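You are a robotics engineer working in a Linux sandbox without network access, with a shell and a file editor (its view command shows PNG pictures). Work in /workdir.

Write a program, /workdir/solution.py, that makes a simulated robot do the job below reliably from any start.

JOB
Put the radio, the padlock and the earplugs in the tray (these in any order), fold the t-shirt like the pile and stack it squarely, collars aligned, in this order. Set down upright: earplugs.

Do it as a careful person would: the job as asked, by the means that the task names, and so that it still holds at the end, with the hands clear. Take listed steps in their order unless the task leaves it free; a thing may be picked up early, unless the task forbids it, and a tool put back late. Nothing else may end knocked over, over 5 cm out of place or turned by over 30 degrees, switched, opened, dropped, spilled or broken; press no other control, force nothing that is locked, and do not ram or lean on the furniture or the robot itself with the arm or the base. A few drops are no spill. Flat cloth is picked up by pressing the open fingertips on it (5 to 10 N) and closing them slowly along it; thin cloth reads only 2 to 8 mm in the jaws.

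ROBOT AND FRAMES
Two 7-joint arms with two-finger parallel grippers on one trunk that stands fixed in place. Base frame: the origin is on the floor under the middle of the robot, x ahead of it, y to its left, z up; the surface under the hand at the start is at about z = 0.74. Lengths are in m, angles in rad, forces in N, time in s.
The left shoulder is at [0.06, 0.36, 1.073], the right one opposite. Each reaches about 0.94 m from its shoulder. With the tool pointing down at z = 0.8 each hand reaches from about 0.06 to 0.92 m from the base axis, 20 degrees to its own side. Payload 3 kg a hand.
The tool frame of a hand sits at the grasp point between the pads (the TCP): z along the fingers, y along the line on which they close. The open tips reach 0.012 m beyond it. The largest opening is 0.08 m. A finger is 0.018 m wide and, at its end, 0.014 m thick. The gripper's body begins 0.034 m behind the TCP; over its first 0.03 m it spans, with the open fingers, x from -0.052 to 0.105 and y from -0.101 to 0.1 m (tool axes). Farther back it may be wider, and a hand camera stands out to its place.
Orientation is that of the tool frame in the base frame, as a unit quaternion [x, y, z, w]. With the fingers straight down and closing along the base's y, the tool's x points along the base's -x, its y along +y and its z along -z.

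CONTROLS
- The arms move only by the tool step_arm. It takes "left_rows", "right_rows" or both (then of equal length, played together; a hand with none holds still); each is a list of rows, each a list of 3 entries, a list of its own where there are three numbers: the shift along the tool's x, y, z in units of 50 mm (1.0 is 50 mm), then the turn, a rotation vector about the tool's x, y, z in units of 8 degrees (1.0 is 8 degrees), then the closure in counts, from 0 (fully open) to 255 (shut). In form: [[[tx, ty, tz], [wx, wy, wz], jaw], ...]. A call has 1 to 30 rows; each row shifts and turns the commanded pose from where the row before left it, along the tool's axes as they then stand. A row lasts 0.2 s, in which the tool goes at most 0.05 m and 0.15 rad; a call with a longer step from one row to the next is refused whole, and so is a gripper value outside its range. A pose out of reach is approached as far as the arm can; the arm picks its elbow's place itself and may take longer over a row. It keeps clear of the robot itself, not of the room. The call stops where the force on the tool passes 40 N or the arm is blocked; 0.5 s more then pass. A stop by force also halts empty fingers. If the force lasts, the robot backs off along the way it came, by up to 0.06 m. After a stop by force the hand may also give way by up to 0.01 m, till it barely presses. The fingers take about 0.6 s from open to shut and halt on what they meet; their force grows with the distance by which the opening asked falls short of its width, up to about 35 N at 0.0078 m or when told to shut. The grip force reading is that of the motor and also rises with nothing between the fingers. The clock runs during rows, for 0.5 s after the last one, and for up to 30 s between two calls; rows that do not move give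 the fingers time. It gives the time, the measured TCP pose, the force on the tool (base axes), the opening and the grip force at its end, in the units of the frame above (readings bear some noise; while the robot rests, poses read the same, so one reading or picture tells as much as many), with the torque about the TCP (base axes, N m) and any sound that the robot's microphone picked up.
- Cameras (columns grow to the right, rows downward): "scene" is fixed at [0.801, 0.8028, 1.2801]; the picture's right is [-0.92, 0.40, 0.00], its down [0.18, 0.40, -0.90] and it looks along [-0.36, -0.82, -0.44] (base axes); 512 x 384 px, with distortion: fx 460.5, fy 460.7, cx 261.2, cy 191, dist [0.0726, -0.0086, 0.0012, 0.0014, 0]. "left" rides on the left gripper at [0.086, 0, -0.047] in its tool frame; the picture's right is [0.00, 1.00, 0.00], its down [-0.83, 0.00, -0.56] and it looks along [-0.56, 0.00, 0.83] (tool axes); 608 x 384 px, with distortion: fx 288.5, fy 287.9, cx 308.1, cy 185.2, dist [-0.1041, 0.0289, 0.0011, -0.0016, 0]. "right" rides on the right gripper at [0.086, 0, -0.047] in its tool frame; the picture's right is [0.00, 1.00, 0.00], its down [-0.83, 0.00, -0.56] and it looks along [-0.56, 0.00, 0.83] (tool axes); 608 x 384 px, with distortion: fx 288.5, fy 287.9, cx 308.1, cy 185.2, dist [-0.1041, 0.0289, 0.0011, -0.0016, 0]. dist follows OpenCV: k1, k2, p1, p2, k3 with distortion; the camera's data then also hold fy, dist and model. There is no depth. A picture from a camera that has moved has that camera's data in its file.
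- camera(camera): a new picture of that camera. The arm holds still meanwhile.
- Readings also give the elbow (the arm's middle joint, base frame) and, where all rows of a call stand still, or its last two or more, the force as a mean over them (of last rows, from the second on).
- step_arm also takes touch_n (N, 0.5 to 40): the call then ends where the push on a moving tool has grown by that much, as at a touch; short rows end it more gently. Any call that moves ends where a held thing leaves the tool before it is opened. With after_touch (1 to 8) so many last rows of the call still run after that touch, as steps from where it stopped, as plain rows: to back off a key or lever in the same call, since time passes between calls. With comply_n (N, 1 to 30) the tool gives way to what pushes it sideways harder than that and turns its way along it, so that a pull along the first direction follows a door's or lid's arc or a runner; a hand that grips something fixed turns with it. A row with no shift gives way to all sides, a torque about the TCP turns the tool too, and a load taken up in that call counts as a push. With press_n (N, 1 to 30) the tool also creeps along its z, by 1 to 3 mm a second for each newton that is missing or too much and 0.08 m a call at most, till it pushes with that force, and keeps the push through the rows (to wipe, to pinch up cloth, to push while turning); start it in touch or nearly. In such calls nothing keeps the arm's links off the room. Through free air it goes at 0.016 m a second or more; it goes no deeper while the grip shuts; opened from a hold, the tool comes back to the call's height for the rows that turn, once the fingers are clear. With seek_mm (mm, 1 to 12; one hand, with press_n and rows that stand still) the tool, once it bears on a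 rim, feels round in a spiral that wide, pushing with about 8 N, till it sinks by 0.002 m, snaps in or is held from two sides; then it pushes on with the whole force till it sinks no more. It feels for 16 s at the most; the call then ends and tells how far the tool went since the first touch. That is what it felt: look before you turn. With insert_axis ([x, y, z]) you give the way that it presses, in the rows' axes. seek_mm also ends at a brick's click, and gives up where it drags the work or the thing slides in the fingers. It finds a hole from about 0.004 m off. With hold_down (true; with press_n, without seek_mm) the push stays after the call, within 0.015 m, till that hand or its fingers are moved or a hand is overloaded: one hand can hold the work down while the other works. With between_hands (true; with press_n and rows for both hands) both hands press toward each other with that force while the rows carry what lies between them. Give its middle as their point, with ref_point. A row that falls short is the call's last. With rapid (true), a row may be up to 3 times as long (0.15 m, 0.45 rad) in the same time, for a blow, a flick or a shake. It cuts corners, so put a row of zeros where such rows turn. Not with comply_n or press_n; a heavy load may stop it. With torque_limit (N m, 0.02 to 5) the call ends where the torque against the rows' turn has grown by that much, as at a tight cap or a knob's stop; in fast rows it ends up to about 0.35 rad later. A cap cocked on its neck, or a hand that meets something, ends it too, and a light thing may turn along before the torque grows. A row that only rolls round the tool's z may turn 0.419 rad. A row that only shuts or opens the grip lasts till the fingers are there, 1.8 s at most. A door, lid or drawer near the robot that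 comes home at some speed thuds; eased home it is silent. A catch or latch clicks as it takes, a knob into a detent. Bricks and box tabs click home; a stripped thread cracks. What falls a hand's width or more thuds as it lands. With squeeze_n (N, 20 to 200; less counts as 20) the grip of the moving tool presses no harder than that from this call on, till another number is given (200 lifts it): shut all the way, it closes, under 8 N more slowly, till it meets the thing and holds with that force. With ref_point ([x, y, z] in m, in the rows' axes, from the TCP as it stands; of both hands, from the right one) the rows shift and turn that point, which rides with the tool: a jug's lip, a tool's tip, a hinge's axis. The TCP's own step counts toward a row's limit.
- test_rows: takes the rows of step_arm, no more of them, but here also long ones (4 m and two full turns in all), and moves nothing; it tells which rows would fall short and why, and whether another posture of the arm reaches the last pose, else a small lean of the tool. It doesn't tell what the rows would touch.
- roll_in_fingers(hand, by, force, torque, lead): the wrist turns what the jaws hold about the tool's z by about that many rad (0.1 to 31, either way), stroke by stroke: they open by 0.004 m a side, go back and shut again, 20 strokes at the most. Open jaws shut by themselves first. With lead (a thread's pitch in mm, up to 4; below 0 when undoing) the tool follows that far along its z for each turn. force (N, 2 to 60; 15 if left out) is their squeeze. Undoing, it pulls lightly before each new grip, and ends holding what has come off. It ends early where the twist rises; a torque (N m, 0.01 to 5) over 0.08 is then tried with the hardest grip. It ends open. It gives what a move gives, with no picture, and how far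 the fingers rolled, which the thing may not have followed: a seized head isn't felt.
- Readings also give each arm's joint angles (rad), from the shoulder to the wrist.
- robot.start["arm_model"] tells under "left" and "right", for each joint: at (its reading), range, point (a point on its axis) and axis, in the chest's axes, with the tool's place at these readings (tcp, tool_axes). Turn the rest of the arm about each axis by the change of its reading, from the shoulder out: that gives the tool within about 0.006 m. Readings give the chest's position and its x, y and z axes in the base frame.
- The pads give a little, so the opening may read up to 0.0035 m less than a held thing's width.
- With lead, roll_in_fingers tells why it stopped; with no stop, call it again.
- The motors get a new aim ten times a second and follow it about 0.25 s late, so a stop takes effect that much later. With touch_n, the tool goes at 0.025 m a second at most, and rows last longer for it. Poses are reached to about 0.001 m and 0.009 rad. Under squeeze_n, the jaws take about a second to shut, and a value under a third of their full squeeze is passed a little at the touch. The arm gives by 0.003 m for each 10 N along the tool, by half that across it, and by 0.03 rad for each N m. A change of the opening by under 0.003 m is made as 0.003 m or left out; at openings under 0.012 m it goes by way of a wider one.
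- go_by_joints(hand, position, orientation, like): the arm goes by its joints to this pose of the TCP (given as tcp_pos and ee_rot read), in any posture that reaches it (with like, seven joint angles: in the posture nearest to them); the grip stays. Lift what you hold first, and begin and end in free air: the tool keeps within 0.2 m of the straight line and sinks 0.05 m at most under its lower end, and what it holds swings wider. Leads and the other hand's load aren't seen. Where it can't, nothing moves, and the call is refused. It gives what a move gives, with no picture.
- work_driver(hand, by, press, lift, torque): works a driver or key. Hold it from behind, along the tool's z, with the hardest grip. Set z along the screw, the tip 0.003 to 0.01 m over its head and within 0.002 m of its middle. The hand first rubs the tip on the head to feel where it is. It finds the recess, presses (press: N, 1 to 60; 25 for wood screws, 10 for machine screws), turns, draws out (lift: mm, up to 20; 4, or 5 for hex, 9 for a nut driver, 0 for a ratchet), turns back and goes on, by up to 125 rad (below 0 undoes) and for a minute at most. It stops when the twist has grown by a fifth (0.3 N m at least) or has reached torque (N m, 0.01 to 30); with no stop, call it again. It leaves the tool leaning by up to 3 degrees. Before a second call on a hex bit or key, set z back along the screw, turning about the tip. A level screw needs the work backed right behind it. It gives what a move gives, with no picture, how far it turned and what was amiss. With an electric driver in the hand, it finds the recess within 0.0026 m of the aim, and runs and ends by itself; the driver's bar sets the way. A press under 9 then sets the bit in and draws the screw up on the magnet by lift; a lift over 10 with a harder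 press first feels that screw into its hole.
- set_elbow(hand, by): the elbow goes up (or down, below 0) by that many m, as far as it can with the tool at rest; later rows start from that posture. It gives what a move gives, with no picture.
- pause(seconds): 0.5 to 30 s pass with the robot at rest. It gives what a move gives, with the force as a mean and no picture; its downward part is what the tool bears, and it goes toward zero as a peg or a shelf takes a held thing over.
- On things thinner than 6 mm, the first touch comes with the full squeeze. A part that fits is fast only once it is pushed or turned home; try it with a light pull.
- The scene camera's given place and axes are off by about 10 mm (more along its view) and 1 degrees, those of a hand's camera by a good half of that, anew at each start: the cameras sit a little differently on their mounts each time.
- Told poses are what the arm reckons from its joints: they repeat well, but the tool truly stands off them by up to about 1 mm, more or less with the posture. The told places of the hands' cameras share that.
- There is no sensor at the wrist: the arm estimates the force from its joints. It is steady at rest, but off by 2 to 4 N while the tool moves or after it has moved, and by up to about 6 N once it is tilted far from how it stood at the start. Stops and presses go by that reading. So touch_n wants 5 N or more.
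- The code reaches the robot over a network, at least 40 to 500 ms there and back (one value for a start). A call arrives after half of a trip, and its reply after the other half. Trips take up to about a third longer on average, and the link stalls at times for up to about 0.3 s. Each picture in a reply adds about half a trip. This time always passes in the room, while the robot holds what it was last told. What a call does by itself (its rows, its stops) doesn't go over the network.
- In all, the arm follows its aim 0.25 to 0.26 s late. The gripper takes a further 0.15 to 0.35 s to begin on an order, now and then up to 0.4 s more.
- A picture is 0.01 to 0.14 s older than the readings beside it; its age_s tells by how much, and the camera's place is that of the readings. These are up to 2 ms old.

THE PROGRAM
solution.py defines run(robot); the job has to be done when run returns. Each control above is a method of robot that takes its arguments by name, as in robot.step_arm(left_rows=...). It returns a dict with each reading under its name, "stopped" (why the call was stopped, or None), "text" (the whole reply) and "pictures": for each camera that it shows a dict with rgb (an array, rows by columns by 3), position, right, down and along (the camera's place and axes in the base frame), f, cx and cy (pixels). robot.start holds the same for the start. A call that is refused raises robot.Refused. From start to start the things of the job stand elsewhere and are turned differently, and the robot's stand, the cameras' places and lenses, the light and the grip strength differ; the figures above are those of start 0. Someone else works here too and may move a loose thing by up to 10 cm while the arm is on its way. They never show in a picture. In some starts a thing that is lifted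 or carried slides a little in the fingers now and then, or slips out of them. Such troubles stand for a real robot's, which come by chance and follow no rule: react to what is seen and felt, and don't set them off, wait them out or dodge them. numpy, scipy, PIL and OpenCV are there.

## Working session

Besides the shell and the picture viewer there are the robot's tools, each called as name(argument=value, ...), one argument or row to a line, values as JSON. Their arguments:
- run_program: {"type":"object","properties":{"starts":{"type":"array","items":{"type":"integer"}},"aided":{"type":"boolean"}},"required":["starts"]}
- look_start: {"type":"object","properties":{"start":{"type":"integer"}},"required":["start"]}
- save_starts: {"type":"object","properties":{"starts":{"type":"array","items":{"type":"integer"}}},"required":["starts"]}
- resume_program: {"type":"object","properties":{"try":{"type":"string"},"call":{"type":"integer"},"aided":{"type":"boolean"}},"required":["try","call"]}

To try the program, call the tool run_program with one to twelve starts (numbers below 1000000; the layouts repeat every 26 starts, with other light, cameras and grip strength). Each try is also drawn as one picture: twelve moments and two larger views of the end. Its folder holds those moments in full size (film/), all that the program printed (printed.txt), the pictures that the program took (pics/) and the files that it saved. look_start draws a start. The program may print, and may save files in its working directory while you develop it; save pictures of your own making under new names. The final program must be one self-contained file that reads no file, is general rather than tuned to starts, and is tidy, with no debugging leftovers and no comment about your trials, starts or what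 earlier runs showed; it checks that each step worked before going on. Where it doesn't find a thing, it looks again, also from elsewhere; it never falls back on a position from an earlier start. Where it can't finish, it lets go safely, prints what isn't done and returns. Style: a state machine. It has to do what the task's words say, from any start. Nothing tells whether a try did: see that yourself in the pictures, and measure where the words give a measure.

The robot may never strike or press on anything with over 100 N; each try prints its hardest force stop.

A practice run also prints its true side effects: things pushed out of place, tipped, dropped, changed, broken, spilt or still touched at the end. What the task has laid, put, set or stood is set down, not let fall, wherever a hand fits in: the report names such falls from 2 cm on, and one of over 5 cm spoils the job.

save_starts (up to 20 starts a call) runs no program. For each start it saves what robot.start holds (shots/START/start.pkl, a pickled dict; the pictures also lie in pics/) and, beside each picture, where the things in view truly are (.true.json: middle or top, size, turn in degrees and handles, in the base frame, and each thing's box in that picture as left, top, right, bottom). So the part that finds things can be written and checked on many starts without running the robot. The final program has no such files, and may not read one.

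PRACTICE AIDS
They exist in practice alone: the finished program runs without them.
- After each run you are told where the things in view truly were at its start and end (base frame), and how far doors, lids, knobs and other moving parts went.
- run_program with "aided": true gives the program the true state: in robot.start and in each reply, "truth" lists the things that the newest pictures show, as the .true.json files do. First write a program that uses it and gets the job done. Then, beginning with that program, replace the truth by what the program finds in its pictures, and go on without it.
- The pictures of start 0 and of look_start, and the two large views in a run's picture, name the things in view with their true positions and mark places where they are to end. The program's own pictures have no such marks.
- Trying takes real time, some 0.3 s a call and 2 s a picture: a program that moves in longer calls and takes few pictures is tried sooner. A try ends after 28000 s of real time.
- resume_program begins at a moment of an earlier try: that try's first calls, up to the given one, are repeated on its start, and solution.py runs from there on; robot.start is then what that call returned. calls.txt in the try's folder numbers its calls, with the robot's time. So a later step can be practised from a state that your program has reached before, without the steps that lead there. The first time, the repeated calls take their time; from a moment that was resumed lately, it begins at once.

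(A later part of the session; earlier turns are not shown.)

```bash
cd /workdir && cat src/k_shirt.py
```

```text
    # ------------------------------------------------------------ the t-shirt: opening it out

    def lane(self, half):
        """The middle and the half width of the free strip between tray and pile that is nearest to straight ahead."""
        low, high = self.table.across(self.tray.corners).max(), self.table.across(self.pile.corners).min()
        half = min(half, (high - low) / 2)
        return float(np.clip(0.0, low + half, high - half)), half

    def spot(self, deep, across):
        """A place on the table, counted from its edge or, where that is very near, from the hands' nearest work."""
        return self.table.place(deep + max(0.0, 0.36 - self.table.edge), across)

    def pair(self, across, *stations):
        """Paths for both hands, facing each other, through stations of depth, half distance and height."""
        return {h: [pose(self.spot(deep, across + SIDE[h] * half), height, self.table.yaw - SIDE[h] * QUARTER)
                    for deep, half, height in stations] for h in HANDS}

    def see(self, views, height=0.004):
        return Shirt(views, self.table, self.spot(0.25, self.lane(1.0)[0]), [self.tray, self.pile], height)

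    def overview(self):
        """The t-shirt as both hands see it from high up; after each miss they look from elsewhere."""
        body, middle = self.body, self.lane(0.3)[0] + (0.0, 0.12, -0.12)[self.troubles["t-shirt"] % 3]
        low = [h for h in HANDS if body.pose(h)[2] < TABLE_Z + 0.12]
        if low:
            body.travel({h: [raised(body.pose(h), 0.13)] for h in low})
        deep = max(0.13, self.table.deep(self.sheet.centre if self.sheet else self.spot(0.26, 0)) - 0.13)
        goals = {h: pose(self.table.place(deep, middle + SIDE[h] * 0.175), 0.45, self.table.yaw, -0.3) for h in HANDS}
        if self.heap is not None or not body.move({h: [p] for h, p in goals.items()}, speed=0.4, spin=1.6, opening=0.08):
            for hand in sorted(HANDS, key=lambda h: SIDE[h] * body.pose(h)[1]):
                self.go(hand, [goals[hand]])
        return self.see([body.look(h) for h in HANDS], 0.012 if self.sheet or self.packet else 0.005)

    def read_shirt(self):
        """See how the t-shirt lies and choose the step that fits."""
        shirt = self.shirt = self.overview()
        self.troubles["t-shirt"] = 0
        self.packet = shirt.packet() if self.sheet or self.packet else None
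        if self.packet:
            return "line_up"
        if self.home and np.linalg.norm(self.home.centre - self.pile.centre) > 0.04:
            return "return_pile"
        self.sheet = self.spread_sheet()
        if self.sheet and shirt.printed() is None:
            return self.next_fold()
        face_up, self.sheet, self.folds = self.sheet is not None, None, 0
        if self.heap or self.tow:
            return "tow_tip"
        if self.table.deep(shirt.outline).min() < 0.009 and self.table.deep(shirt.centre) < 0.26:
            self.goal = 0.07
            return "shift_shirt"
        hem = shirt.body(self.table.inward, 0.12)
        if hem and abs(hem.half[1] - Shirt.HALF) < 0.022 and not face_up and self.shakes < 3:
            return "shake_out"
        return "take_pair" if self.laid_out else "take_tip"

    def tow_tip(self):
        """Take the tip at the heap's near left and tow it round to the right, so that another tip trails behind.

        A tip beyond the right hand's reach is towed the first part of the way by the left hand.
        """
        table, inward, left, yaw = self.table, self.table.inward, self.table.left, self.table.yaw
        self.park("left")
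        if self.tow:
            (tip, middle), into, shift = self.tow, inward, np.zeros(2)
        else:
            tip, into = self.shirt.tip(lambda xy: xy @ unit(left - inward))
            middle = table.place(min(table.deep(self.shirt.centre), max(0.24, 0.62 - table.edge)),
                                 max(table.across(self.shirt.centre), -0.03 if table.edge < 0.42 else 0.01))
            shift = middle - self.shirt.centre
        view = self.overlook(tip, 0.3, ["right"])
        if view:
            tip, into = self.see([view], 0.006).tip(lambda xy: -np.linalg.norm(xy - tip))
        grip, turning = tip + 0.02 * into, middle - 0.2 * inward + 0.03 * left
        hand = "right" if self.body.arms["right"].lean(pose(grip, 0.017)) < 0.2 else "left"
        self.make_way(hand, grip, turning)
        turned = self.cloth.yaw(hand, [grip], left_of(into), angle_of(into))
        self.cloth.pinch({hand: (pose(grip, 0.017, turned), 0 * into)}, 0.03)
        path = [pose(grip, 0.06, turned), pose(grip + shift, 0.06, turned)]
        if hand == "left":
            path += [pose(turning, 0.06, yaw), pose(turning, 0.022, yaw)]
        else:
            path += [pose(turning, 0.07, yaw), pose(middle - 0.18 * inward - 0.14 * left, 0.07, yaw + 0.8),
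                     pose(middle - 0.1 * inward - 0.27 * left, 0.08, yaw + QUARTER)]
        self.heap = None
        try:
            self.cloth.carry({hand: path}, spin=1.0)
        finally:
            self.tow = self.body.pose(hand)[:2], middle
        if hand == "left":
            self.cloth.release([hand])
            return "tow_tip"
        self.tow, self.tail = None, ("left", middle + 0.02 * inward, 0.22, unit(inward + 0.7 * left))
        return "take_second"

    def take_tip(self):
        """Take a near tip with the right hand: on the right, or on the left to turn the print to the table."""
        table, arm = self.table, self.body.arms["right"]
        way = (1 if self.shirt.printed() else -1) * table.left - table.inward
        tip, into = self.shirt.tip(lambda xy: 0.15 * xy @ way - arm.lean(pose(xy, 0.017)) - (table.deep(xy) < 0.009))
        self.park("left", far=True)
        self.cloth.pinch({"right": self.cloth.tip_grip("right", tip, into, 0.018, table.yaw + 0.8)}, 0.03)
        return "hoist"

    def hoist(self):
        """Let the t-shirt hang from one hand, then trail it toward that hand's side, which lays its lowest tip bare."""
        hand = "right" if self.cloth.holds("right") else "left"
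        side, (middle, room) = SIDE[hand], self.lane(0.29)
        self.body.grip({OTHER[hand]: 0.08})
        self.park(OTHER[hand], far=True)
        here, yaw = self.body.pose(hand), self.table.yaw - side * QUARTER
        self.cloth.carry({hand: [raised(here, max(0.35, here[2] - TABLE_Z)),
                                 pose(self.spot(0.19, middle - side * 0.13), 0.58, yaw)]}, spin=1.0)
        self.cloth.carry({hand: [pose(self.spot(0.18, middle + side * 0.03), 0.42, yaw),
                                 pose(self.spot(0.16, middle + side * (room - 0.04)), 0.2, yaw)]})
        self.tail = OTHER[hand], self.spot(0.17, middle + side * (room - 0.46)), 0.3, -side * self.table.left
        return "take_second"

    def take_second(self):
        """Take the trailing tip with the free hand."""
        hand, above, height, trail = self.tail
        yaw = self.table.yaw - SIDE[hand] * QUARTER
        self.body.travel({hand: [pose(above, height, yaw, -0.15)]}, speed=0.4, spin=1.5, opening=0.08)
        tip, into = self.see([self.body.look(hand)], 0.006).tip(lambda xy: xy @ trail)
        self.cloth.pinch({hand: self.cloth.tip_grip(hand, tip, into, 0.011, yaw)}, 0.028)
        return "open_out"

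    def take_pair(self):
        """Where opening out has not laid the hem bare, take the tip that hung lowest and the one farthest from it."""
        table = self.table
        lowest = self.shirt.tip(lambda xy: -0.5 * table.deep(xy) - (table.deep(xy) < 0.009))
        tips = sorted((lowest, self.shirt.tip(lambda xy: np.linalg.norm(xy - lowest[0]))), key=lambda t: -table.across(t[0]))
        self.laid_out = False
        self.cloth.pinch({h: self.cloth.tip_grip(h, *tip, 0.015, table.yaw - SIDE[h] * QUARTER)
                          for h, tip in zip(HANDS, tips)}, 0.03)
        return "open_out"

    def open_out(self):
        """Let the t-shirt hang between the hands and draw it onto the table, which leaves its hem near and smooth."""
        middle, room = self.lane(0.29)
        half = min(0.23, room - 0.03)
        start = max(-0.04, 0.305 - self.table.edge)
        low = 0.27 if start < -0.025 else 0.365
        start -= self.table.deep(self.spot(0, 0))
        end = self.farthest(middle, start + 0.42, half, 0.05, 0.35)
        self.cloth.carry(self.pair(middle, (0.12, 0.17, 0.25), (start + 0.02, 0.23, 0.4)), speed=0.3, spin=1.0)
        self.cloth.carry(self.pair(middle, (start, 0.23, low), (start + 0.09, 0.23, low - 0.09),
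                                   (start + 0.24, half, low / 2 - 0.025), (end, half, 0.05)), speed=0.25)
        self.cloth.release(HANDS)
        self.laid_out, self.shakes = True, 0
        return "read_shirt"

    def shake_out(self):
        """Lift the t-shirt by the corners of its hem and lay it toward the robot, which leaves it flat."""
        box, middle = self.shirt.body(self.table.inward, 0.12), self.lane(0.25)[0]
        self.laid_out, self.shakes = False, self.shakes + 1
        self.cloth.pinch({h: (pose(box.point(0.03 - box.half[0], SIDE[h] * (box.half[1] - 0.022)), 0.017,
                                   box.angle - SIDE[h] * QUARTER), -box.along) for h in HANDS}, 0.028)
        far = self.farthest(middle, 0.505, 0.155, 0.48, 1.0)
        end = min(0.03, far - 0.46)
        self.cloth.carry(self.pair(middle, (0.12, 0.135, 0.15), (0.2, 0.155, 0.5)), speed=0.3)
        self.cloth.carry(self.pair(middle, (far, 0.155, 0.485)), spin=1.0)
        self.cloth.carry(self.pair(middle, *[(far, 0.155, 0.478)] * 3, (far - 0.15, 0.155, 0.32), (end + 0.05, 0.155, 0.05),
                                   (end, 0.155, 0.022)), spin=1.0)
        self.cloth.release(HANDS)
        return "read_shirt"

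    def farthest(self, across, deep, half, height, lean):
        """The depth, up to the given one, that the pair of hands reaches without leaning by more than so much."""
        while deep > 0 and any(self.body.arms[h].lean(path[0]) > lean
                               for h, path in self.pair(across, (deep, half, height)).items()):
            deep -= 0.005
        return deep

    # ------------------------------------------------------------ the t-shirt: folding it

    def spread_sheet(self):
        """The box of the body from hem to collar, where the t-shirt lies spread at full length; else None."""
        shirt, box = self.shirt, self.sheet
        if box is None:
            box = shirt.body(self.table.inward, 0.19)
            if box is None or abs(box.half[1] - Shirt.HALF) > 0.012:
                return None
        elif self.folds >= 4 and self.overhang() > 0.01:
            box = shirt.midline(box)
        neck, hem = shirt.neck(box), box.point(-box.half[0], 0)
        if neck is None:
            return None
        along = unit(neck - hem)
        near = shirt.reach(neck, -along, np.linspace(-0.05, 0.05, 5))
        overhangs = self.table.deep(neck - near.max() * along) < 0.012
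        if near.min() < (0.3 if overhangs else 0.43) or shirt.area < 0.16 * near.min():
            return None
        length = max(2 * box.half[0] if self.sheet else Shirt.LENGTH, near.max()) if overhangs else np.median(near)
        return Solid(neck - length / 2 * along, angle_of(along), (length / 2, Shirt.HALF), 0.0)

    def flap(self):
        """The next part of a side to fold in: that side's hand, where to take the part and where to lay it.

        The sleeves come first, then the hem's corners, which go a little farther in, then whatever still juts out.
        """
        shirt = self.shirt
        sheet = shirt.midline(self.sheet) if self.folds >= 4 else self.sheet
        hem = Solid(sheet.point(-sheet.half[0], 0), sheet.angle, (0, 0), 0.0)
        outline = hem.local(shirt.outline)
        for part, hand in itertools.product(("sleeve", "corner", "rest") if self.folds < 8 else (), HANDS):
            side = SIDE[hand]
            if part == "sleeve":
                reaches = shirt.reach(hem.centre, side * left_of(hem.along), -side * np.linspace(0.31, 0.37, 5))
                ahead, reach, limit, fold = 0.34, np.median(reaches), 0.14, 0.1
            elif part == "corner":
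                ahead, reach = outline[np.argmax(outline @ (-0.9, side))] * (1, side) + (0.016, 0)
                limit, fold = 0.114, 0.085
            else:
                ahead, reach = outline[np.argmax(outline @ (-0.03, side))] * (1, side)
                limit, fold = 0.12 + 0.03 * ahead, 0.092
            if reach > limit:
                width = reach - 0.023
                ahead += max(0.0, 0.014 - self.table.deep(hem.point(ahead, side * width)))
                return hand, hem.point(ahead, side * width), hem.point(ahead, side * min(2 * fold - width, width - 0.06))
        return None

    def next_fold(self):
        """The hem has to lie on the table for the sides to be folded, and to hang over its edge for the last fold."""
        flap = self.flap()
        if flap and (self.overhang() < 0.03 or self.table.deep(flap[1]) > 0.04):
            return "fold_side"
        self.goal = self.overhang() + 0.015 if flap else -self.setback()
        self.folds = self.folds if flap else max(4, self.folds)
        return "shift_shirt" if self.goal else "fold_half"

    def fold_side(self):
        own, grip, landing = self.flap()
        out, arms = SIDE[own] * left_of(self.sheet.along), self.body.arms
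        hand = min(HANDS, key=lambda h: max(arms[h].lean(pose(xy, 0.02)) for xy in (grip, landing)) + 0.3 * (h != own))
        if hand != own:
            self.park(own, far=True)
        yaw = self.cloth.yaw(hand, [grip, landing], out)
        self.folds += 1
        self.cloth.pinch({hand: (pose(grip, 0.017, yaw), out)}, 0.028)
        self.cloth.carry({hand: self.cloth.arc(grip, landing, yaw)}, speed=0.12)
        self.cloth.release([hand])
        return "read_shirt"

    def collar_grips(self):
        """For each hand a grip on its corner at the strip's collar end."""
        sheet, grips = self.sheet, {}
        for hand in HANDS:
            out = heading(sheet.angle + SIDE[hand] * 0.6)
            grip = self.shirt.corner(heading(sheet.angle + SIDE[hand] * 0.75)) - 0.028 * out
            grips[hand] = pose(grip, 0.017, angle_of(out) - SIDE[hand] * QUARTER, 0.2), out
        return grips

    def overhang(self):
        """By how much the strip's hem reaches past the table's edge."""
        return -self.table.deep(self.sheet.point(-self.sheet.half[0], 0))

    def setback(self):
        """How far to draw the strip back for its hem to hang over the edge and both hands to reach its collar end."""
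        grips = self.collar_grips()
        for back in np.arange(0, 0.3, 0.005):
            shift = -back * self.table.inward
            if self.overhang() + back > OVERHANG - 0.005 and all(
                    self.body.arms[h].lean(p + np.r_[0.015 * out + shift, 0, 0, 0, 0]) < 0.03 for h, (p, out) in grips.items()):
                break
        return back and back + 0.012

    def shift_shirt(self):
        """Slide the t-shirt inward or outward, pressing as near to its leading end as can be."""
        table, shirt, sheet = self.table, self.shirt, self.sheet
        axis, shift = sheet or Solid(shirt.centre, table.yaw, (0, 0), 0.0), self.goal * table.inward
        hand = "left" if table.across(axis.centre) > -0.06 else "right"
        inside = shirt.grid.depth(shirt.mask)
        press = max((axis.point(ahead, 0) for ahead in np.arange(-0.2, 0.1, 0.005)), key=lambda xy: (
            min(table.deep([xy, xy + shift]).min(), 0.07), min(shirt.grid.read(inside, xy), 0.05),
            -max(self.body.arms[hand].lean(pose(p, 0.02)) for p in (xy, xy + shift)), xy @ shift))
        self.park(OTHER[hand])
        self.cloth.slide(hand, [pose(xy, 0, axis.angle) for xy in (press, press + shift)], (0.03 if sheet else 0.05, 0.016), 7)
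        self.sheet = sheet and sheet.shifted(shift)
        return "read_shirt"

    def fold_half(self):
        """Fold the collar end over onto the hem, where the collar falls open over the edge; then slide the packet in.

        Lifting the collar end draws the strip in until no more of it hangs over the edge than is safe.
        """
        strip, grips, paths = self.shirt.midline(self.sheet), self.collar_grips(), {}
        crease = self.overhang() - OVERHANG
        self.cloth.pinch(grips, 0.03)
        for hand, (grip, _) in grips.items():
            ahead, aside = strip.local(grip[:2]) + (0, SIDE[hand] * 0.005)
            paths[hand] = [pose(strip.point(crease + share * ahead, aside), height, *grip[3:]) for share, height in TURNOVER]
        self.cloth.carry(paths, speed=0.15)
        self.cloth.release(HANDS)
        self.packet = Solid(strip.point(crease - 0.12, 0), strip.angle + math.pi, (0.12, 0.105), 0.03)
        self.body.travel({h: [raised(self.body.pose(h), 0.17)] for h in HANDS})
        self.park("right")
        press = strip.point(crease - 0.085, 0)
        shift = (0.225 - self.table.deep(press)) * self.table.inward
        self.cloth.slide("left", [pose(xy, 0, strip.angle) for xy in (press, press + shift)])
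        self.packet = self.packet.shifted(shift)
        return "line_up"

    # ------------------------------------------------------------ the t-shirt: stacking it

    @staticmethod
    def astride(box, ahead, height):
        """Poses for both hands, facing each other across the axis of the packet or the pile."""
        return {h: pose(box.point(ahead, SIDE[h] * 0.078), height, box.angle - SIDE[h] * QUARTER, 0.12) for h in HANDS}

    def strain(self, poses):
        return max(self.body.arms[h].lean(p) for h, p in poses.items())

    def station(self, pile, margin):
        """Where the packet has to lie for both hands to draw it onto a pile that stands so; None if they cannot."""
        table = self.table
        across = table.across(pile.corners).min() - 0.15 - margin
        station = Solid(table.place(table.deep(pile.corners).max() + 0.03, across), table.yaw, self.packet.half, 0.03)
        roomy = across > table.across(self.tray.corners).max() + 0.17 + margin / 2
        reached = (self.strain(self.astride(station, margin - 0.1, 0.02)) < 0.03
                   and self.strain(self.astride(pile, 0.135 + margin, 0.15)) < 0.5)
        return station if roomy and reached else None

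    def berth(self, view):
        """The nearest place at which both hands reach over the pile and to which it can be pushed; or None."""
        pile, table = self.pile, self.table
        if self.station(pile, self.margin - 0.02):
            return pile
        grid = Grid.around(pile.centre, 0.3, 0.003)
        top = view.top(grid)
        clutter = grid.xy[opened(top.seen & ~top.table, 3) & (pile.distance(grid.xy) > 0.03) & table.covers(grid)]
        ways = [heading(table.yaw + a) for a in np.radians(np.arange(180, 281, 5))]
        ways = [way for way in ways if self.cloth.can_shove(pile, way, clutter)]
        for length, way in itertools.product(np.arange(0.03, 0.5, 0.01), ways):
            moved = pile.shifted(length * way)
            if (table.deep(moved.centre) > 0.11 and self.station(moved, self.margin)
                    and self.cloth.can_return(moved, unit(self.home.centre - moved.centre))):
                return moved
        return None

    def see_pile(self, height=PILE_HEIGHT):
        view = self.overlook(self.pile.centre, 0.38, ["left"]) or self.body.look("left")
        pile = find_pile([view], self.pile, height)
        if pile is None:
            raise Trouble("the pile does not show as it should")
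        self.pile = pile
        return view

    def see_packet(self):
        view = self.overlook(self.packet.centre, 0.36, ["left"]) or self.body.look("left")
        self.shirt = Shirt([view], self.table, self.packet.centre, [self.tray, self.pile], 0.015)
        self.packet = self.shirt.packet()
        if self.packet is None:
            raise Trouble("the folded t-shirt has lost its shape")

    def line_up(self):
        """Choose the next move that brings the pile within reach of both hands and the packet beside it."""
        self.park("right")
        view = self.see_pile()
        self.home = self.home or self.pile
        berth = self.berth(view)
        if berth is None and self.table.deep(self.pile.centre) > 0.22:
            return "pull_pile"
        if berth is None:
            self.margin -= 0.012
            return "line_up" if self.margin > -0.02 else self.give_up()
        self.see_packet()
        station = self.station(berth, self.margin) or self.station(berth, self.margin - 0.02)
        offset, twist = station.local(self.packet.centre), wrap(station.angle - self.packet.angle)
        if (abs(twist) > 0.2 or not -0.02 < offset[0] < 0.04 or not -0.03 < offset[1] < 0.025
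                or self.strain(self.astride(self.packet, -0.105, 0.02)) > 0.05):
            self.goal = station
            return "slide_packet"
        self.goal = berth
        return "stack" if berth is self.pile else "push_pile"

    def slide_packet(self):
        """Twist the packet round, so that its collar points away, and slide it to its station."""
        packet, goal = self.packet, self.goal
        hand = min(HANDS, key=lambda h: np.linalg.norm(self.shoulders[h][:2] - goal.centre))
        outward = goal.centre - self.shoulders[hand][:2]
        offset = goal.local(goal.centre - max(0.0, np.linalg.norm(outward) - 0.765) * unit(outward))
        twist = wrap(goal.angle - packet.angle)
        yaw = angle_of(outward) - SIDE[hand] * 0.8 - twist / 2
        pivot = packet.centre + max(0.0, 0.17 - self.table.deep(packet.centre)) * self.table.inward
        turning = [pose(pivot, 0, yaw), pose(pivot, 0, yaw + twist)] if abs(twist) > 0.8 else []
        self.make_way(hand, packet.centre, goal.centre)
        self.cloth.slide(hand, [pose(packet.point(*offset), 0, yaw), *turning,
                                pose(goal.point(*offset) + 0.04 * (goal.centre - packet.centre), 0, yaw + 1.03 * twist)])
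        self.packet = goal
        return "line_up"

    def pull_pile(self):
        """Draw a pile whose far side is out of reach nearer by pressing on its top, along which the fingers slip."""
        outward = self.pile.centre - self.shoulders["left"][:2]
        way, yaw = -unit(outward), angle_of(outward)
        press = self.pile.centre + max(-0.02, np.linalg.norm(outward) - 0.79) * way
        self.cloth.slide("left", [pose(xy, 0, yaw) for xy in (press, press + 0.11 * way)], (0.06, 0.054), 8, 0.02)
        self.pile = self.pile.shifted(0.06 * way)
        return "line_up"

    def push_pile(self):
        self.pile = self.cloth.shove(self.pile, self.goal.centre - self.pile.centre)
        return "line_up"

    def stack(self):
        """Lift the packet by its fold, with its open end trailing, and draw it onto the pile over the far edge."""
        packet, pile, grips = self.packet, self.pile, {}
        for hand, grip in self.astride(packet, 0.0, 0.017).items():
            fold = self.shirt.reach(grip[:2], -packet.along, (-0.006, 0, 0.006)).mean()
            grips[hand] = grip - np.r_[(fold - 0.034) * packet.along, 0, 0, 0, 0], -packet.along
        self.body.travel({h: [raised(p, 0.25) + np.r_[SIDE[h] * 0.04 * self.table.left, 0, 0, 0, 0]]
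                          for h, (p, _) in grips.items()}, speed=0.35, spin=1.6)
        self.cloth.pinch(grips, 0.047, press=8)

        def over(box, *stations):
            return {h: [self.astride(box, packet.local(grips[h][0][:2])[0] + ahead, height)[h]
                        + np.r_[(left + SIDE[h] * 0.003) * left_of(box.along), 0, 0, 0, 0]
                        for ahead, left, height in stations] for h in HANDS}

        self.cloth.carry(over(packet, (0.01, 0, 0.068), (0.035, 0, 0.12), (0.07, 0, 0.15)), speed=0.15)
        self.cloth.carry(over(pile, (0.205 + self.margin, self.margin, 0.15)), speed=0.15)
        self.cloth.carry(over(pile, (0.13, 0.02, 0.16), (0.045, 0.01, 0.15), (0.0, 0, 0.1), (-0.028, 0, 0.072)), speed=0.12)
        self.cloth.release(HANDS, 0.04)
        self.body.travel({h: [raised(self.body.pose(h), 0.2)] for h in HANDS}, speed=0.15)
        return "check_stack"

    def check_stack(self):
        """See whether the t-shirt covers the pile squarely, with its collar the same way."""
        under = self.pile
        self.park("right")
        self.see_pile(STACK_HEIGHT)
        overlap = np.abs(under.local(self.pile.corners)).max(0) - under.half
        self.stacked = overlap.max() < 0.033 and abs(wrap(self.pile.angle - under.angle)) < 0.2
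        self.ending = True
        return "return_pile"

    def return_pile(self):
        """Push the pile, with or without the t-shirt on it, back to where it stood."""
        shift = self.home.centre - self.pile.centre
        if np.linalg.norm(shift) < 0.022:
            return "finish" if self.ending else "read_shirt"
        self.park("right")
        self.pile = self.cloth.shove(self.pile, shift, tall=True)
        self.see_pile(self.pile.height)
        return "return_pile"
```

```bash
cd /workdir && cat src/a_head.py src/b_view.py
```

```text
"""Put the radio, padlock and earplugs in the tray, then fold the t-shirt and stack it on the pile."""
import itertools
import math
import time
from collections import Counter

import cv2
import numpy as np
from scipy import ndimage
from scipy.optimize import least_squares, minimize
from scipy.spatial.transform import Rotation

HANDS = ("left", "right")
OTHER = {"left": "right", "right": "left"}
SIDE = {"left": 1.0, "right": -1.0}
TABLE_Z = 0.74
UP = np.array([0.0, 0.0, 1.0])
FINGERS_DOWN = np.diag([-1.0, 1.0, -1.0])
QUARTER = math.pi / 2


class Trouble(Exception):
    """A step could not be carried out."""


# ---------------------------------------------------------------- geometry

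def turn(vector):
    """Rotation matrix of a rotation vector."""
    x, y, z = vector
    angle = math.sqrt(x * x + y * y + z * z)
    if angle < 1e-15:
        return np.eye(3)
    k = np.array([[0.0, -z, y], [z, 0.0, -x], [-y, x, 0.0]]) / angle
    return np.eye(3) + math.sin(angle) * k + (1 - math.cos(angle)) * (k @ k)


def turn_vector(matrix):
    return Rotation.from_matrix(matrix).as_rotvec()


def wrap(angle, period=2 * math.pi):
    return (angle + period / 2) % period - period / 2


def heading(angle):
    return np.array([math.cos(angle), math.sin(angle)])


def angle_of(v):
    return math.atan2(v[1], v[0])


def unit(v):
    return np.asarray(v, float) / max(np.linalg.norm(v), 1e-9)


def left_of(v):
    return np.array([-v[1], v[0]])


def at(xy, height):
    """The point over xy at a height above the table."""
    return np.array([xy[0], xy[1], TABLE_Z + height])


def pose(xy, height, yaw=0.0, pitch=0.0, roll=0.0):
    """Fingers down, the camera looking along yaw; pitch swings the fingers the way it looks, roll to its left."""
    return np.array([xy[0], xy[1], TABLE_Z + height, yaw, pitch, roll])


def aimed(xy, height, yaw, pitch):
    """The pose from which the hand's camera has a place on the table in the middle of its picture."""
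    ahead = -0.086 * math.cos(pitch) - 0.047 * math.sin(pitch)
    ahead += (height + 0.047 * math.cos(pitch) - 0.086 * math.sin(pitch)) * math.tan(pitch + 0.54)
    return pose(xy - ahead * heading(yaw), height, yaw, pitch)


def raised(p, height):
    """The same pose at another height above the table."""
    return np.r_[p[:2], TABLE_Z + height, p[3:]]


def tool_axes(p):
    return turn((0, 0, p[3])) @ turn((p[5], -p[4], 0)) @ FINGERS_DOWN


def rectangle(centre, angle, half):
    along = heading(angle)
    return np.array([centre + i * half[0] * along + j * half[1] * left_of(along)
                     for i, j in ((1, 1), (-1, 1), (-1, -1), (1, -1))])


def disk(radius):
    r = max(1, int(round(radius)))
    return cv2.getStructuringElement(cv2.MORPH_ELLIPSE, (2 * r + 1, 2 * r + 1))


def opened(mask, radius):
    return cv2.morphologyEx(mask.astype(np.uint8), cv2.MORPH_OPEN, disk(radius)) > 0


def closed(mask, radius):
    return cv2.morphologyEx(mask.astype(np.uint8), cv2.MORPH_CLOSE, disk(radius)) > 0


def grown(mask, radius):
    return cv2.distanceTransform((~mask).astype(np.uint8), cv2.DIST_L2, 5) <= radius + 0.01


def shrunk(mask, radius):
    return ~grown(~mask, radius)


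def filled(mask):
    outlines, _ = cv2.findContours(mask.astype(np.uint8), cv2.RETR_EXTERNAL, cv2.CHAIN_APPROX_SIMPLE)
    return cv2.drawContours(np.zeros(mask.shape, np.uint8), outlines, -1, 1, cv2.FILLED) > 0


def hull(mask):
    outline = cv2.convexHull(cv2.findNonZero(mask.astype(np.uint8)))
    return cv2.fillConvexPoly(np.zeros(mask.shape, np.uint8), outline, 1) > 0


def blobs(mask, least=1):
    """The connected parts of a mask with at least so many pixels, largest first."""
    count, labels, stats, _ = cv2.connectedComponentsWithStats(mask.astype(np.uint8))
    order = sorted(range(1, count), key=lambda i: -stats[i, cv2.CC_STAT_AREA])
    return [labels == i for i in order if stats[i, cv2.CC_STAT_AREA] >= least]


# ---------------------------------------------------------------- pictures

class Grid:
    """A top view of a patch of table: rows run along x, columns along y."""

    def __init__(self, low, high, step):
        self.low, self.step = np.array(low, float), step
        xs, ys = (np.arange(low[i], high[i], step) for i in (0, 1))
        self.xy = np.stack(np.meshgrid(xs, ys, indexing="ij"), -1)
        self.shape = self.xy.shape[:2]

    @classmethod
    def around(cls, centre, half, step):
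        return cls(np.asarray(centre) - half, np.asarray(centre) + half, step)

    def cell(self, xy):
        return (np.asarray(xy) - self.low) / self.step

    def read(self, field, xy, outside=0.0):
        cells = np.moveaxis(self.cell(xy).reshape(-1, 2), -1, 0)
        values = ndimage.map_coordinates(field.astype(np.float32, copy=False), cells, order=1, cval=outside)
        return values.reshape(np.shape(xy)[:-1])

    def area(self, mask):
        return float(mask.sum()) * self.step ** 2

    def fill(self, polygon):
        mask = np.zeros(self.shape, np.uint8)
        cv2.fillPoly(mask, [np.round(self.cell(polygon)[:, ::-1] * 16).astype(np.int32)], 1, shift=4)
        return mask > 0

    def outline(self, mask):
        """The outer contour of a blob, anticlockwise, as table coordinates."""
        found, _ = cv2.findContours(mask.astype(np.uint8), cv2.RETR_EXTERNAL, cv2.CHAIN_APPROX_NONE)
        points = self.low + max(found, key=len)[:, 0, ::-1] * self.step
        return points if cv2.contourArea(points.astype(np.float32), True) > 0 else points[::-1]

    def depth(self, mask):
        """Signed distance to the mask's border, positive inside."""
        inside = cv2.distanceTransform(mask.astype(np.uint8), cv2.DIST_L2, 5)
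        outside = cv2.distanceTransform((~mask).astype(np.uint8), cv2.DIST_L2, 5)
        return np.clip(np.where(mask, inside - 0.5, 0.5 - outside) * self.step, -2, 2).astype(np.float32)


class View:
    """A hand camera's picture with its lens model and its colours relative to the table's green."""

    def __init__(self, picture, hand, gap=0.08, green=None):
        self.hand = hand
        self.rgb = np.ascontiguousarray(picture["rgb"])
        u, _, vt = np.linalg.svd(np.array([picture[k] for k in ("right", "down", "along")], float).T)
        self.told = np.array(picture["position"], float), u @ vt
        self.mount(np.zeros(6))
        self.lens = np.array([[picture["f"], 0, picture["cx"]],
                              [0, picture.get("fy", picture["f"]), picture["cy"]], [0, 0, 1.0]])
        self.dist = np.array(picture.get("dist", np.zeros(5)), float)
        self.clear = ~self.fingers(gap)
        self.colour = self.log_colour(self.rgb)
        self.green = self.table_colour(green)

    def mount(self, error):
        """Apply the shift and turn by which the camera sits off its told place."""
        self.position = self.told[0] + self.told[1] @ error[:3]
        self.axes = self.told[1] @ turn(error[3:])

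    def fingers(self, gap):
        mask = np.zeros(self.rgb.shape[:2], np.uint8)
        mount = np.array([[0, -0.827, -0.562], [1, 0, 0], [0, -0.562, 0.827]])
        for side in (-1, 1):
            corners = [(x, side * (gap / 2 + y), z) for x in (-0.017, 0.017)
                       for y, z in ((-0.007, 0.018), (0.022, 0.018), (-0.007, -0.015), (0.02, -0.04), (0.047, -0.04))]
            rays = (np.array(corners) - (0.086, 0, -0.047)) @ mount
            cv2.fillConvexPoly(mask, cv2.convexHull(self.pixels(rays).astype(np.int32)), 1)
        return mask > 0

    @staticmethod
    def log_colour(rgb):
        """Red over green, blue over green and brightness, all as logarithms."""
        log = np.log(cv2.GaussianBlur(rgb.astype(np.float32), (0, 0), 0.8) + 4)
        return np.stack([log[..., 0] - log[..., 1], log[..., 2] - log[..., 1], log.mean(-1)], -1)

    def hide(self, points):
        """Mark what lies behind the body that these points span as not seen."""
        pixels = self.project(points)
        pixels = pixels[pixels[:, 0] != -1000].astype(np.int32)
        if len(pixels) > 2:
            self.clear &= cv2.fillConvexPoly(np.zeros(self.clear.shape, np.uint8), cv2.convexHull(pixels), 1) == 0

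    def hide_ball(self, centre, radius):
        sight = unit(centre - self.position)
        side = unit(np.cross(sight, self.axes[:, 1]))
        self.hide([centre + radius * turn(a * sight) @ side for a in np.arange(12) * math.pi / 6])

    def table_colour(self, fallback):
        red, blue = self.colour[..., 0], self.colour[..., 1]
        guess = self.clear & (red < -0.06) & (red > -0.4) & (blue < -0.06) & (blue > -0.45)
        if guess.sum() < 4000:
            return np.array([-0.16, -0.18, 4.5]) if fallback is None else fallback
        return np.median(self.colour[guess], 0)

    def pixels(self, rays):
        depth = np.maximum(rays[..., 2], 1e-3)
        x, y = rays[..., 0] / depth, rays[..., 1] / depth
        r2 = np.minimum(x * x + y * y, 3.0)
        k1, k2, p1, p2, k3 = self.dist
        gain = 1 + r2 * (k1 + r2 * (k2 + r2 * k3))
        u = x * gain + 2 * p1 * x * y + p2 * (r2 + 2 * x * x)
        v = y * gain + p1 * (r2 + 2 * y * y) + 2 * p2 * x * y
        return np.stack([u * self.lens[0, 0] + self.lens[0, 2], v * self.lens[1, 1] + self.lens[1, 2]], -1)

    def project(self, points):
        rays = (np.asarray(points, float) - self.position) @ self.axes
        pixels = self.pixels(rays)
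        pixels[rays[..., 2] < 0.4 * np.linalg.norm(rays, axis=-1)] = -1000
        return pixels

    def top(self, grid, height=0.0, within=True):
        """The picture as seen from above, as if everything lay at one height."""
        return Top(self, grid, height, within)


class Top:
    """A view laid onto a grid, with masks of the colours that matter."""

    def __init__(self, view, grid, height, within):
        self.view, self.grid, self.height = view, grid, height
        points = np.dstack([grid.xy, np.full(grid.shape, TABLE_Z + height)])
        pixels = view.project(points).astype(np.float32)
        self.seen = (cv2.remap(view.clear.astype(np.float32), pixels, None, cv2.INTER_LINEAR) > 0.99) & within
        colour = cv2.remap(view.colour, pixels, None, cv2.INTER_LINEAR) - view.green.astype(np.float32)
        self.redness, self.blueness, self.light = np.moveaxis(colour, -1, 0)

    @property
    def table(self):
        return self.seen & (np.abs(self.redness) < 0.085) & (np.abs(self.blueness) < 0.11)

    @property
    def blue(self):
        return self.seen & (self.blueness - self.redness > 0.27) & (self.blueness > 0.25)

    @property
    def orange(self):
        return self.seen & (self.redness > 0.55) & (self.blueness < -0.2)

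    @property
    def red(self):
        return self.seen & (self.redness > 0.48) & (self.blueness > -0.05)

    @property
    def yellow(self):
        return self.seen & (self.redness > 0.17) & (self.redness < 0.55) & (self.blueness < -0.3)

    @property
    def grey(self):
        return (self.seen & (self.blueness > 0.1) & (self.redness > 0.04) & (self.redness < 0.4)
                & (self.blueness - self.redness < 0.22))


def radio_mask(top):
    """Dull grey blobs, made whole across the display, which is as green as the table."""
    step = top.grid.step
    plain = top.seen & ~top.table & ~grown(top.blue | top.yellow | top.seen & (top.redness > 0.45), 2)
    mask = np.zeros_like(plain)
    for part in blobs(closed(opened(closed(plain, 0.002 / step), 0.006 / step), 0.019 / step), 0.001 / step ** 2):
        if np.median(top.light[part]) < 0.15 and top.grey[part].mean() > 0.4:
            mask |= hull(part) if top.grid.area(part) < 0.009 else part
    return mask


def padlock_mask(top):
    """Red with what it encloses; in the tray, whose glow reddens other things, only strong red counts."""
    red = top.red & ((top.redness > 0.75) | ~grown(opened(top.orange, 2), 0.02 / top.grid.step))
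    return filled(closed(red, 0.013 / top.grid.step))


def earplugs_mask(top):
    return filled(closed(top.yellow, 0.004 / top.grid.step))


def tray_mask(top):
    return filled(closed(top.orange, 0.004 / top.grid.step))


def table_pattern(top):
    """The faint mottling of the bare table, and where it can be seen."""
    bare = shrunk(closed(top.table, 1), 5)
    weight = bare.astype(np.float32)

    def mean(sigma):
        return cv2.GaussianBlur(top.light * weight, (0, 0), sigma) / (cv2.GaussianBlur(weight, (0, 0), sigma) + 1e-4)

    fine = mean(1.0) - 2 * mean(5.0) + mean(7.0)
    return np.clip(fine, -0.015, 0.015) * weight, bare


def calibrate(views, grid):
    """Find how each hand's camera sits off its told place, by matching the table's mottling between views."""
    patterns = [table_pattern(v.top(grid)) for v in views]
    size, slack, matches = 32, 9, []
    for (i, (first, first_ok)), (j, (second, second_ok)) in itertools.combinations(enumerate(patterns), 2):
        both = first_ok & second_ok
        for r in range(slack, grid.shape[0] - size - slack, size // 2):
            for c in range(slack, grid.shape[1] - size - slack, size // 2):
                if both[r:r + size, c:c + size].mean() < 0.7:
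                    continue
                score = cv2.matchTemplate(second[r - slack:r + size + slack, c - slack:c + size + slack],
                                          first[r:r + size, c:c + size], cv2.TM_CCOEFF_NORMED)
                a, b = np.unravel_index(score.argmax(), score.shape)
                if score[a, b] < 0.4 or not (0 < a < 2 * slack and 0 < b < 2 * slack):
                    continue
                peak = [(lo - hi) / (2 * (lo + hi - 2 * score[a, b]) - 1e-9)
                        for lo, hi in ((score[a - 1, b], score[a + 1, b]), (score[a, b - 1], score[a, b + 1]))]
                here = grid.xy[r, c] + (size - 1) / 2 * grid.step
                matches.append((i, j, *here, *(here + (np.array([a, b]) - slack + peak) * grid.step), score[a, b]))
    if len(matches) < 12:
        return {h: np.zeros(6) for h in HANDS}
    matches = np.array(matches)
    pairs = matches[:, :2].astype(int)
    spots = np.dstack([matches[:, 2:6].reshape(-1, 2, 2), np.full(pairs.shape, TABLE_Z)])
    origins, frames = np.array([v.position for v in views]), np.array([v.axes for v in views])
    rays = np.einsum("nka,nkab->nkb", spots - origins[pairs], frames[pairs])
    spread = np.tile([0.004] * 3 + [0.008] * 3, 2)

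    def misfit(x):
        error = dict(zip(HANDS, (x * spread).reshape(2, 6)))
        origin = np.array([v.told[0] + v.told[1] @ error[v.hand][:3] for v in views])[pairs]
        way = np.einsum("nkab,nkb->nka", np.array([v.told[1] @ turn(error[v.hand][3:]) for v in views])[pairs], rays)
        hits = origin[..., :2] + way[..., :2] * ((TABLE_Z - origin[..., 2]) / way[..., 2])[..., None]
        gap = (hits[:, 0] - hits[:, 1]) / 0.0015
        return np.r_[(gap * matches[:, 6:] / (1 + (gap ** 2).sum(1, keepdims=True)) ** 0.3).ravel(), 0.7 * x]

    x = least_squares(misfit, np.zeros(12), loss="soft_l1").x
    return dict(zip(HANDS, (x * spread).reshape(2, 6)))
```

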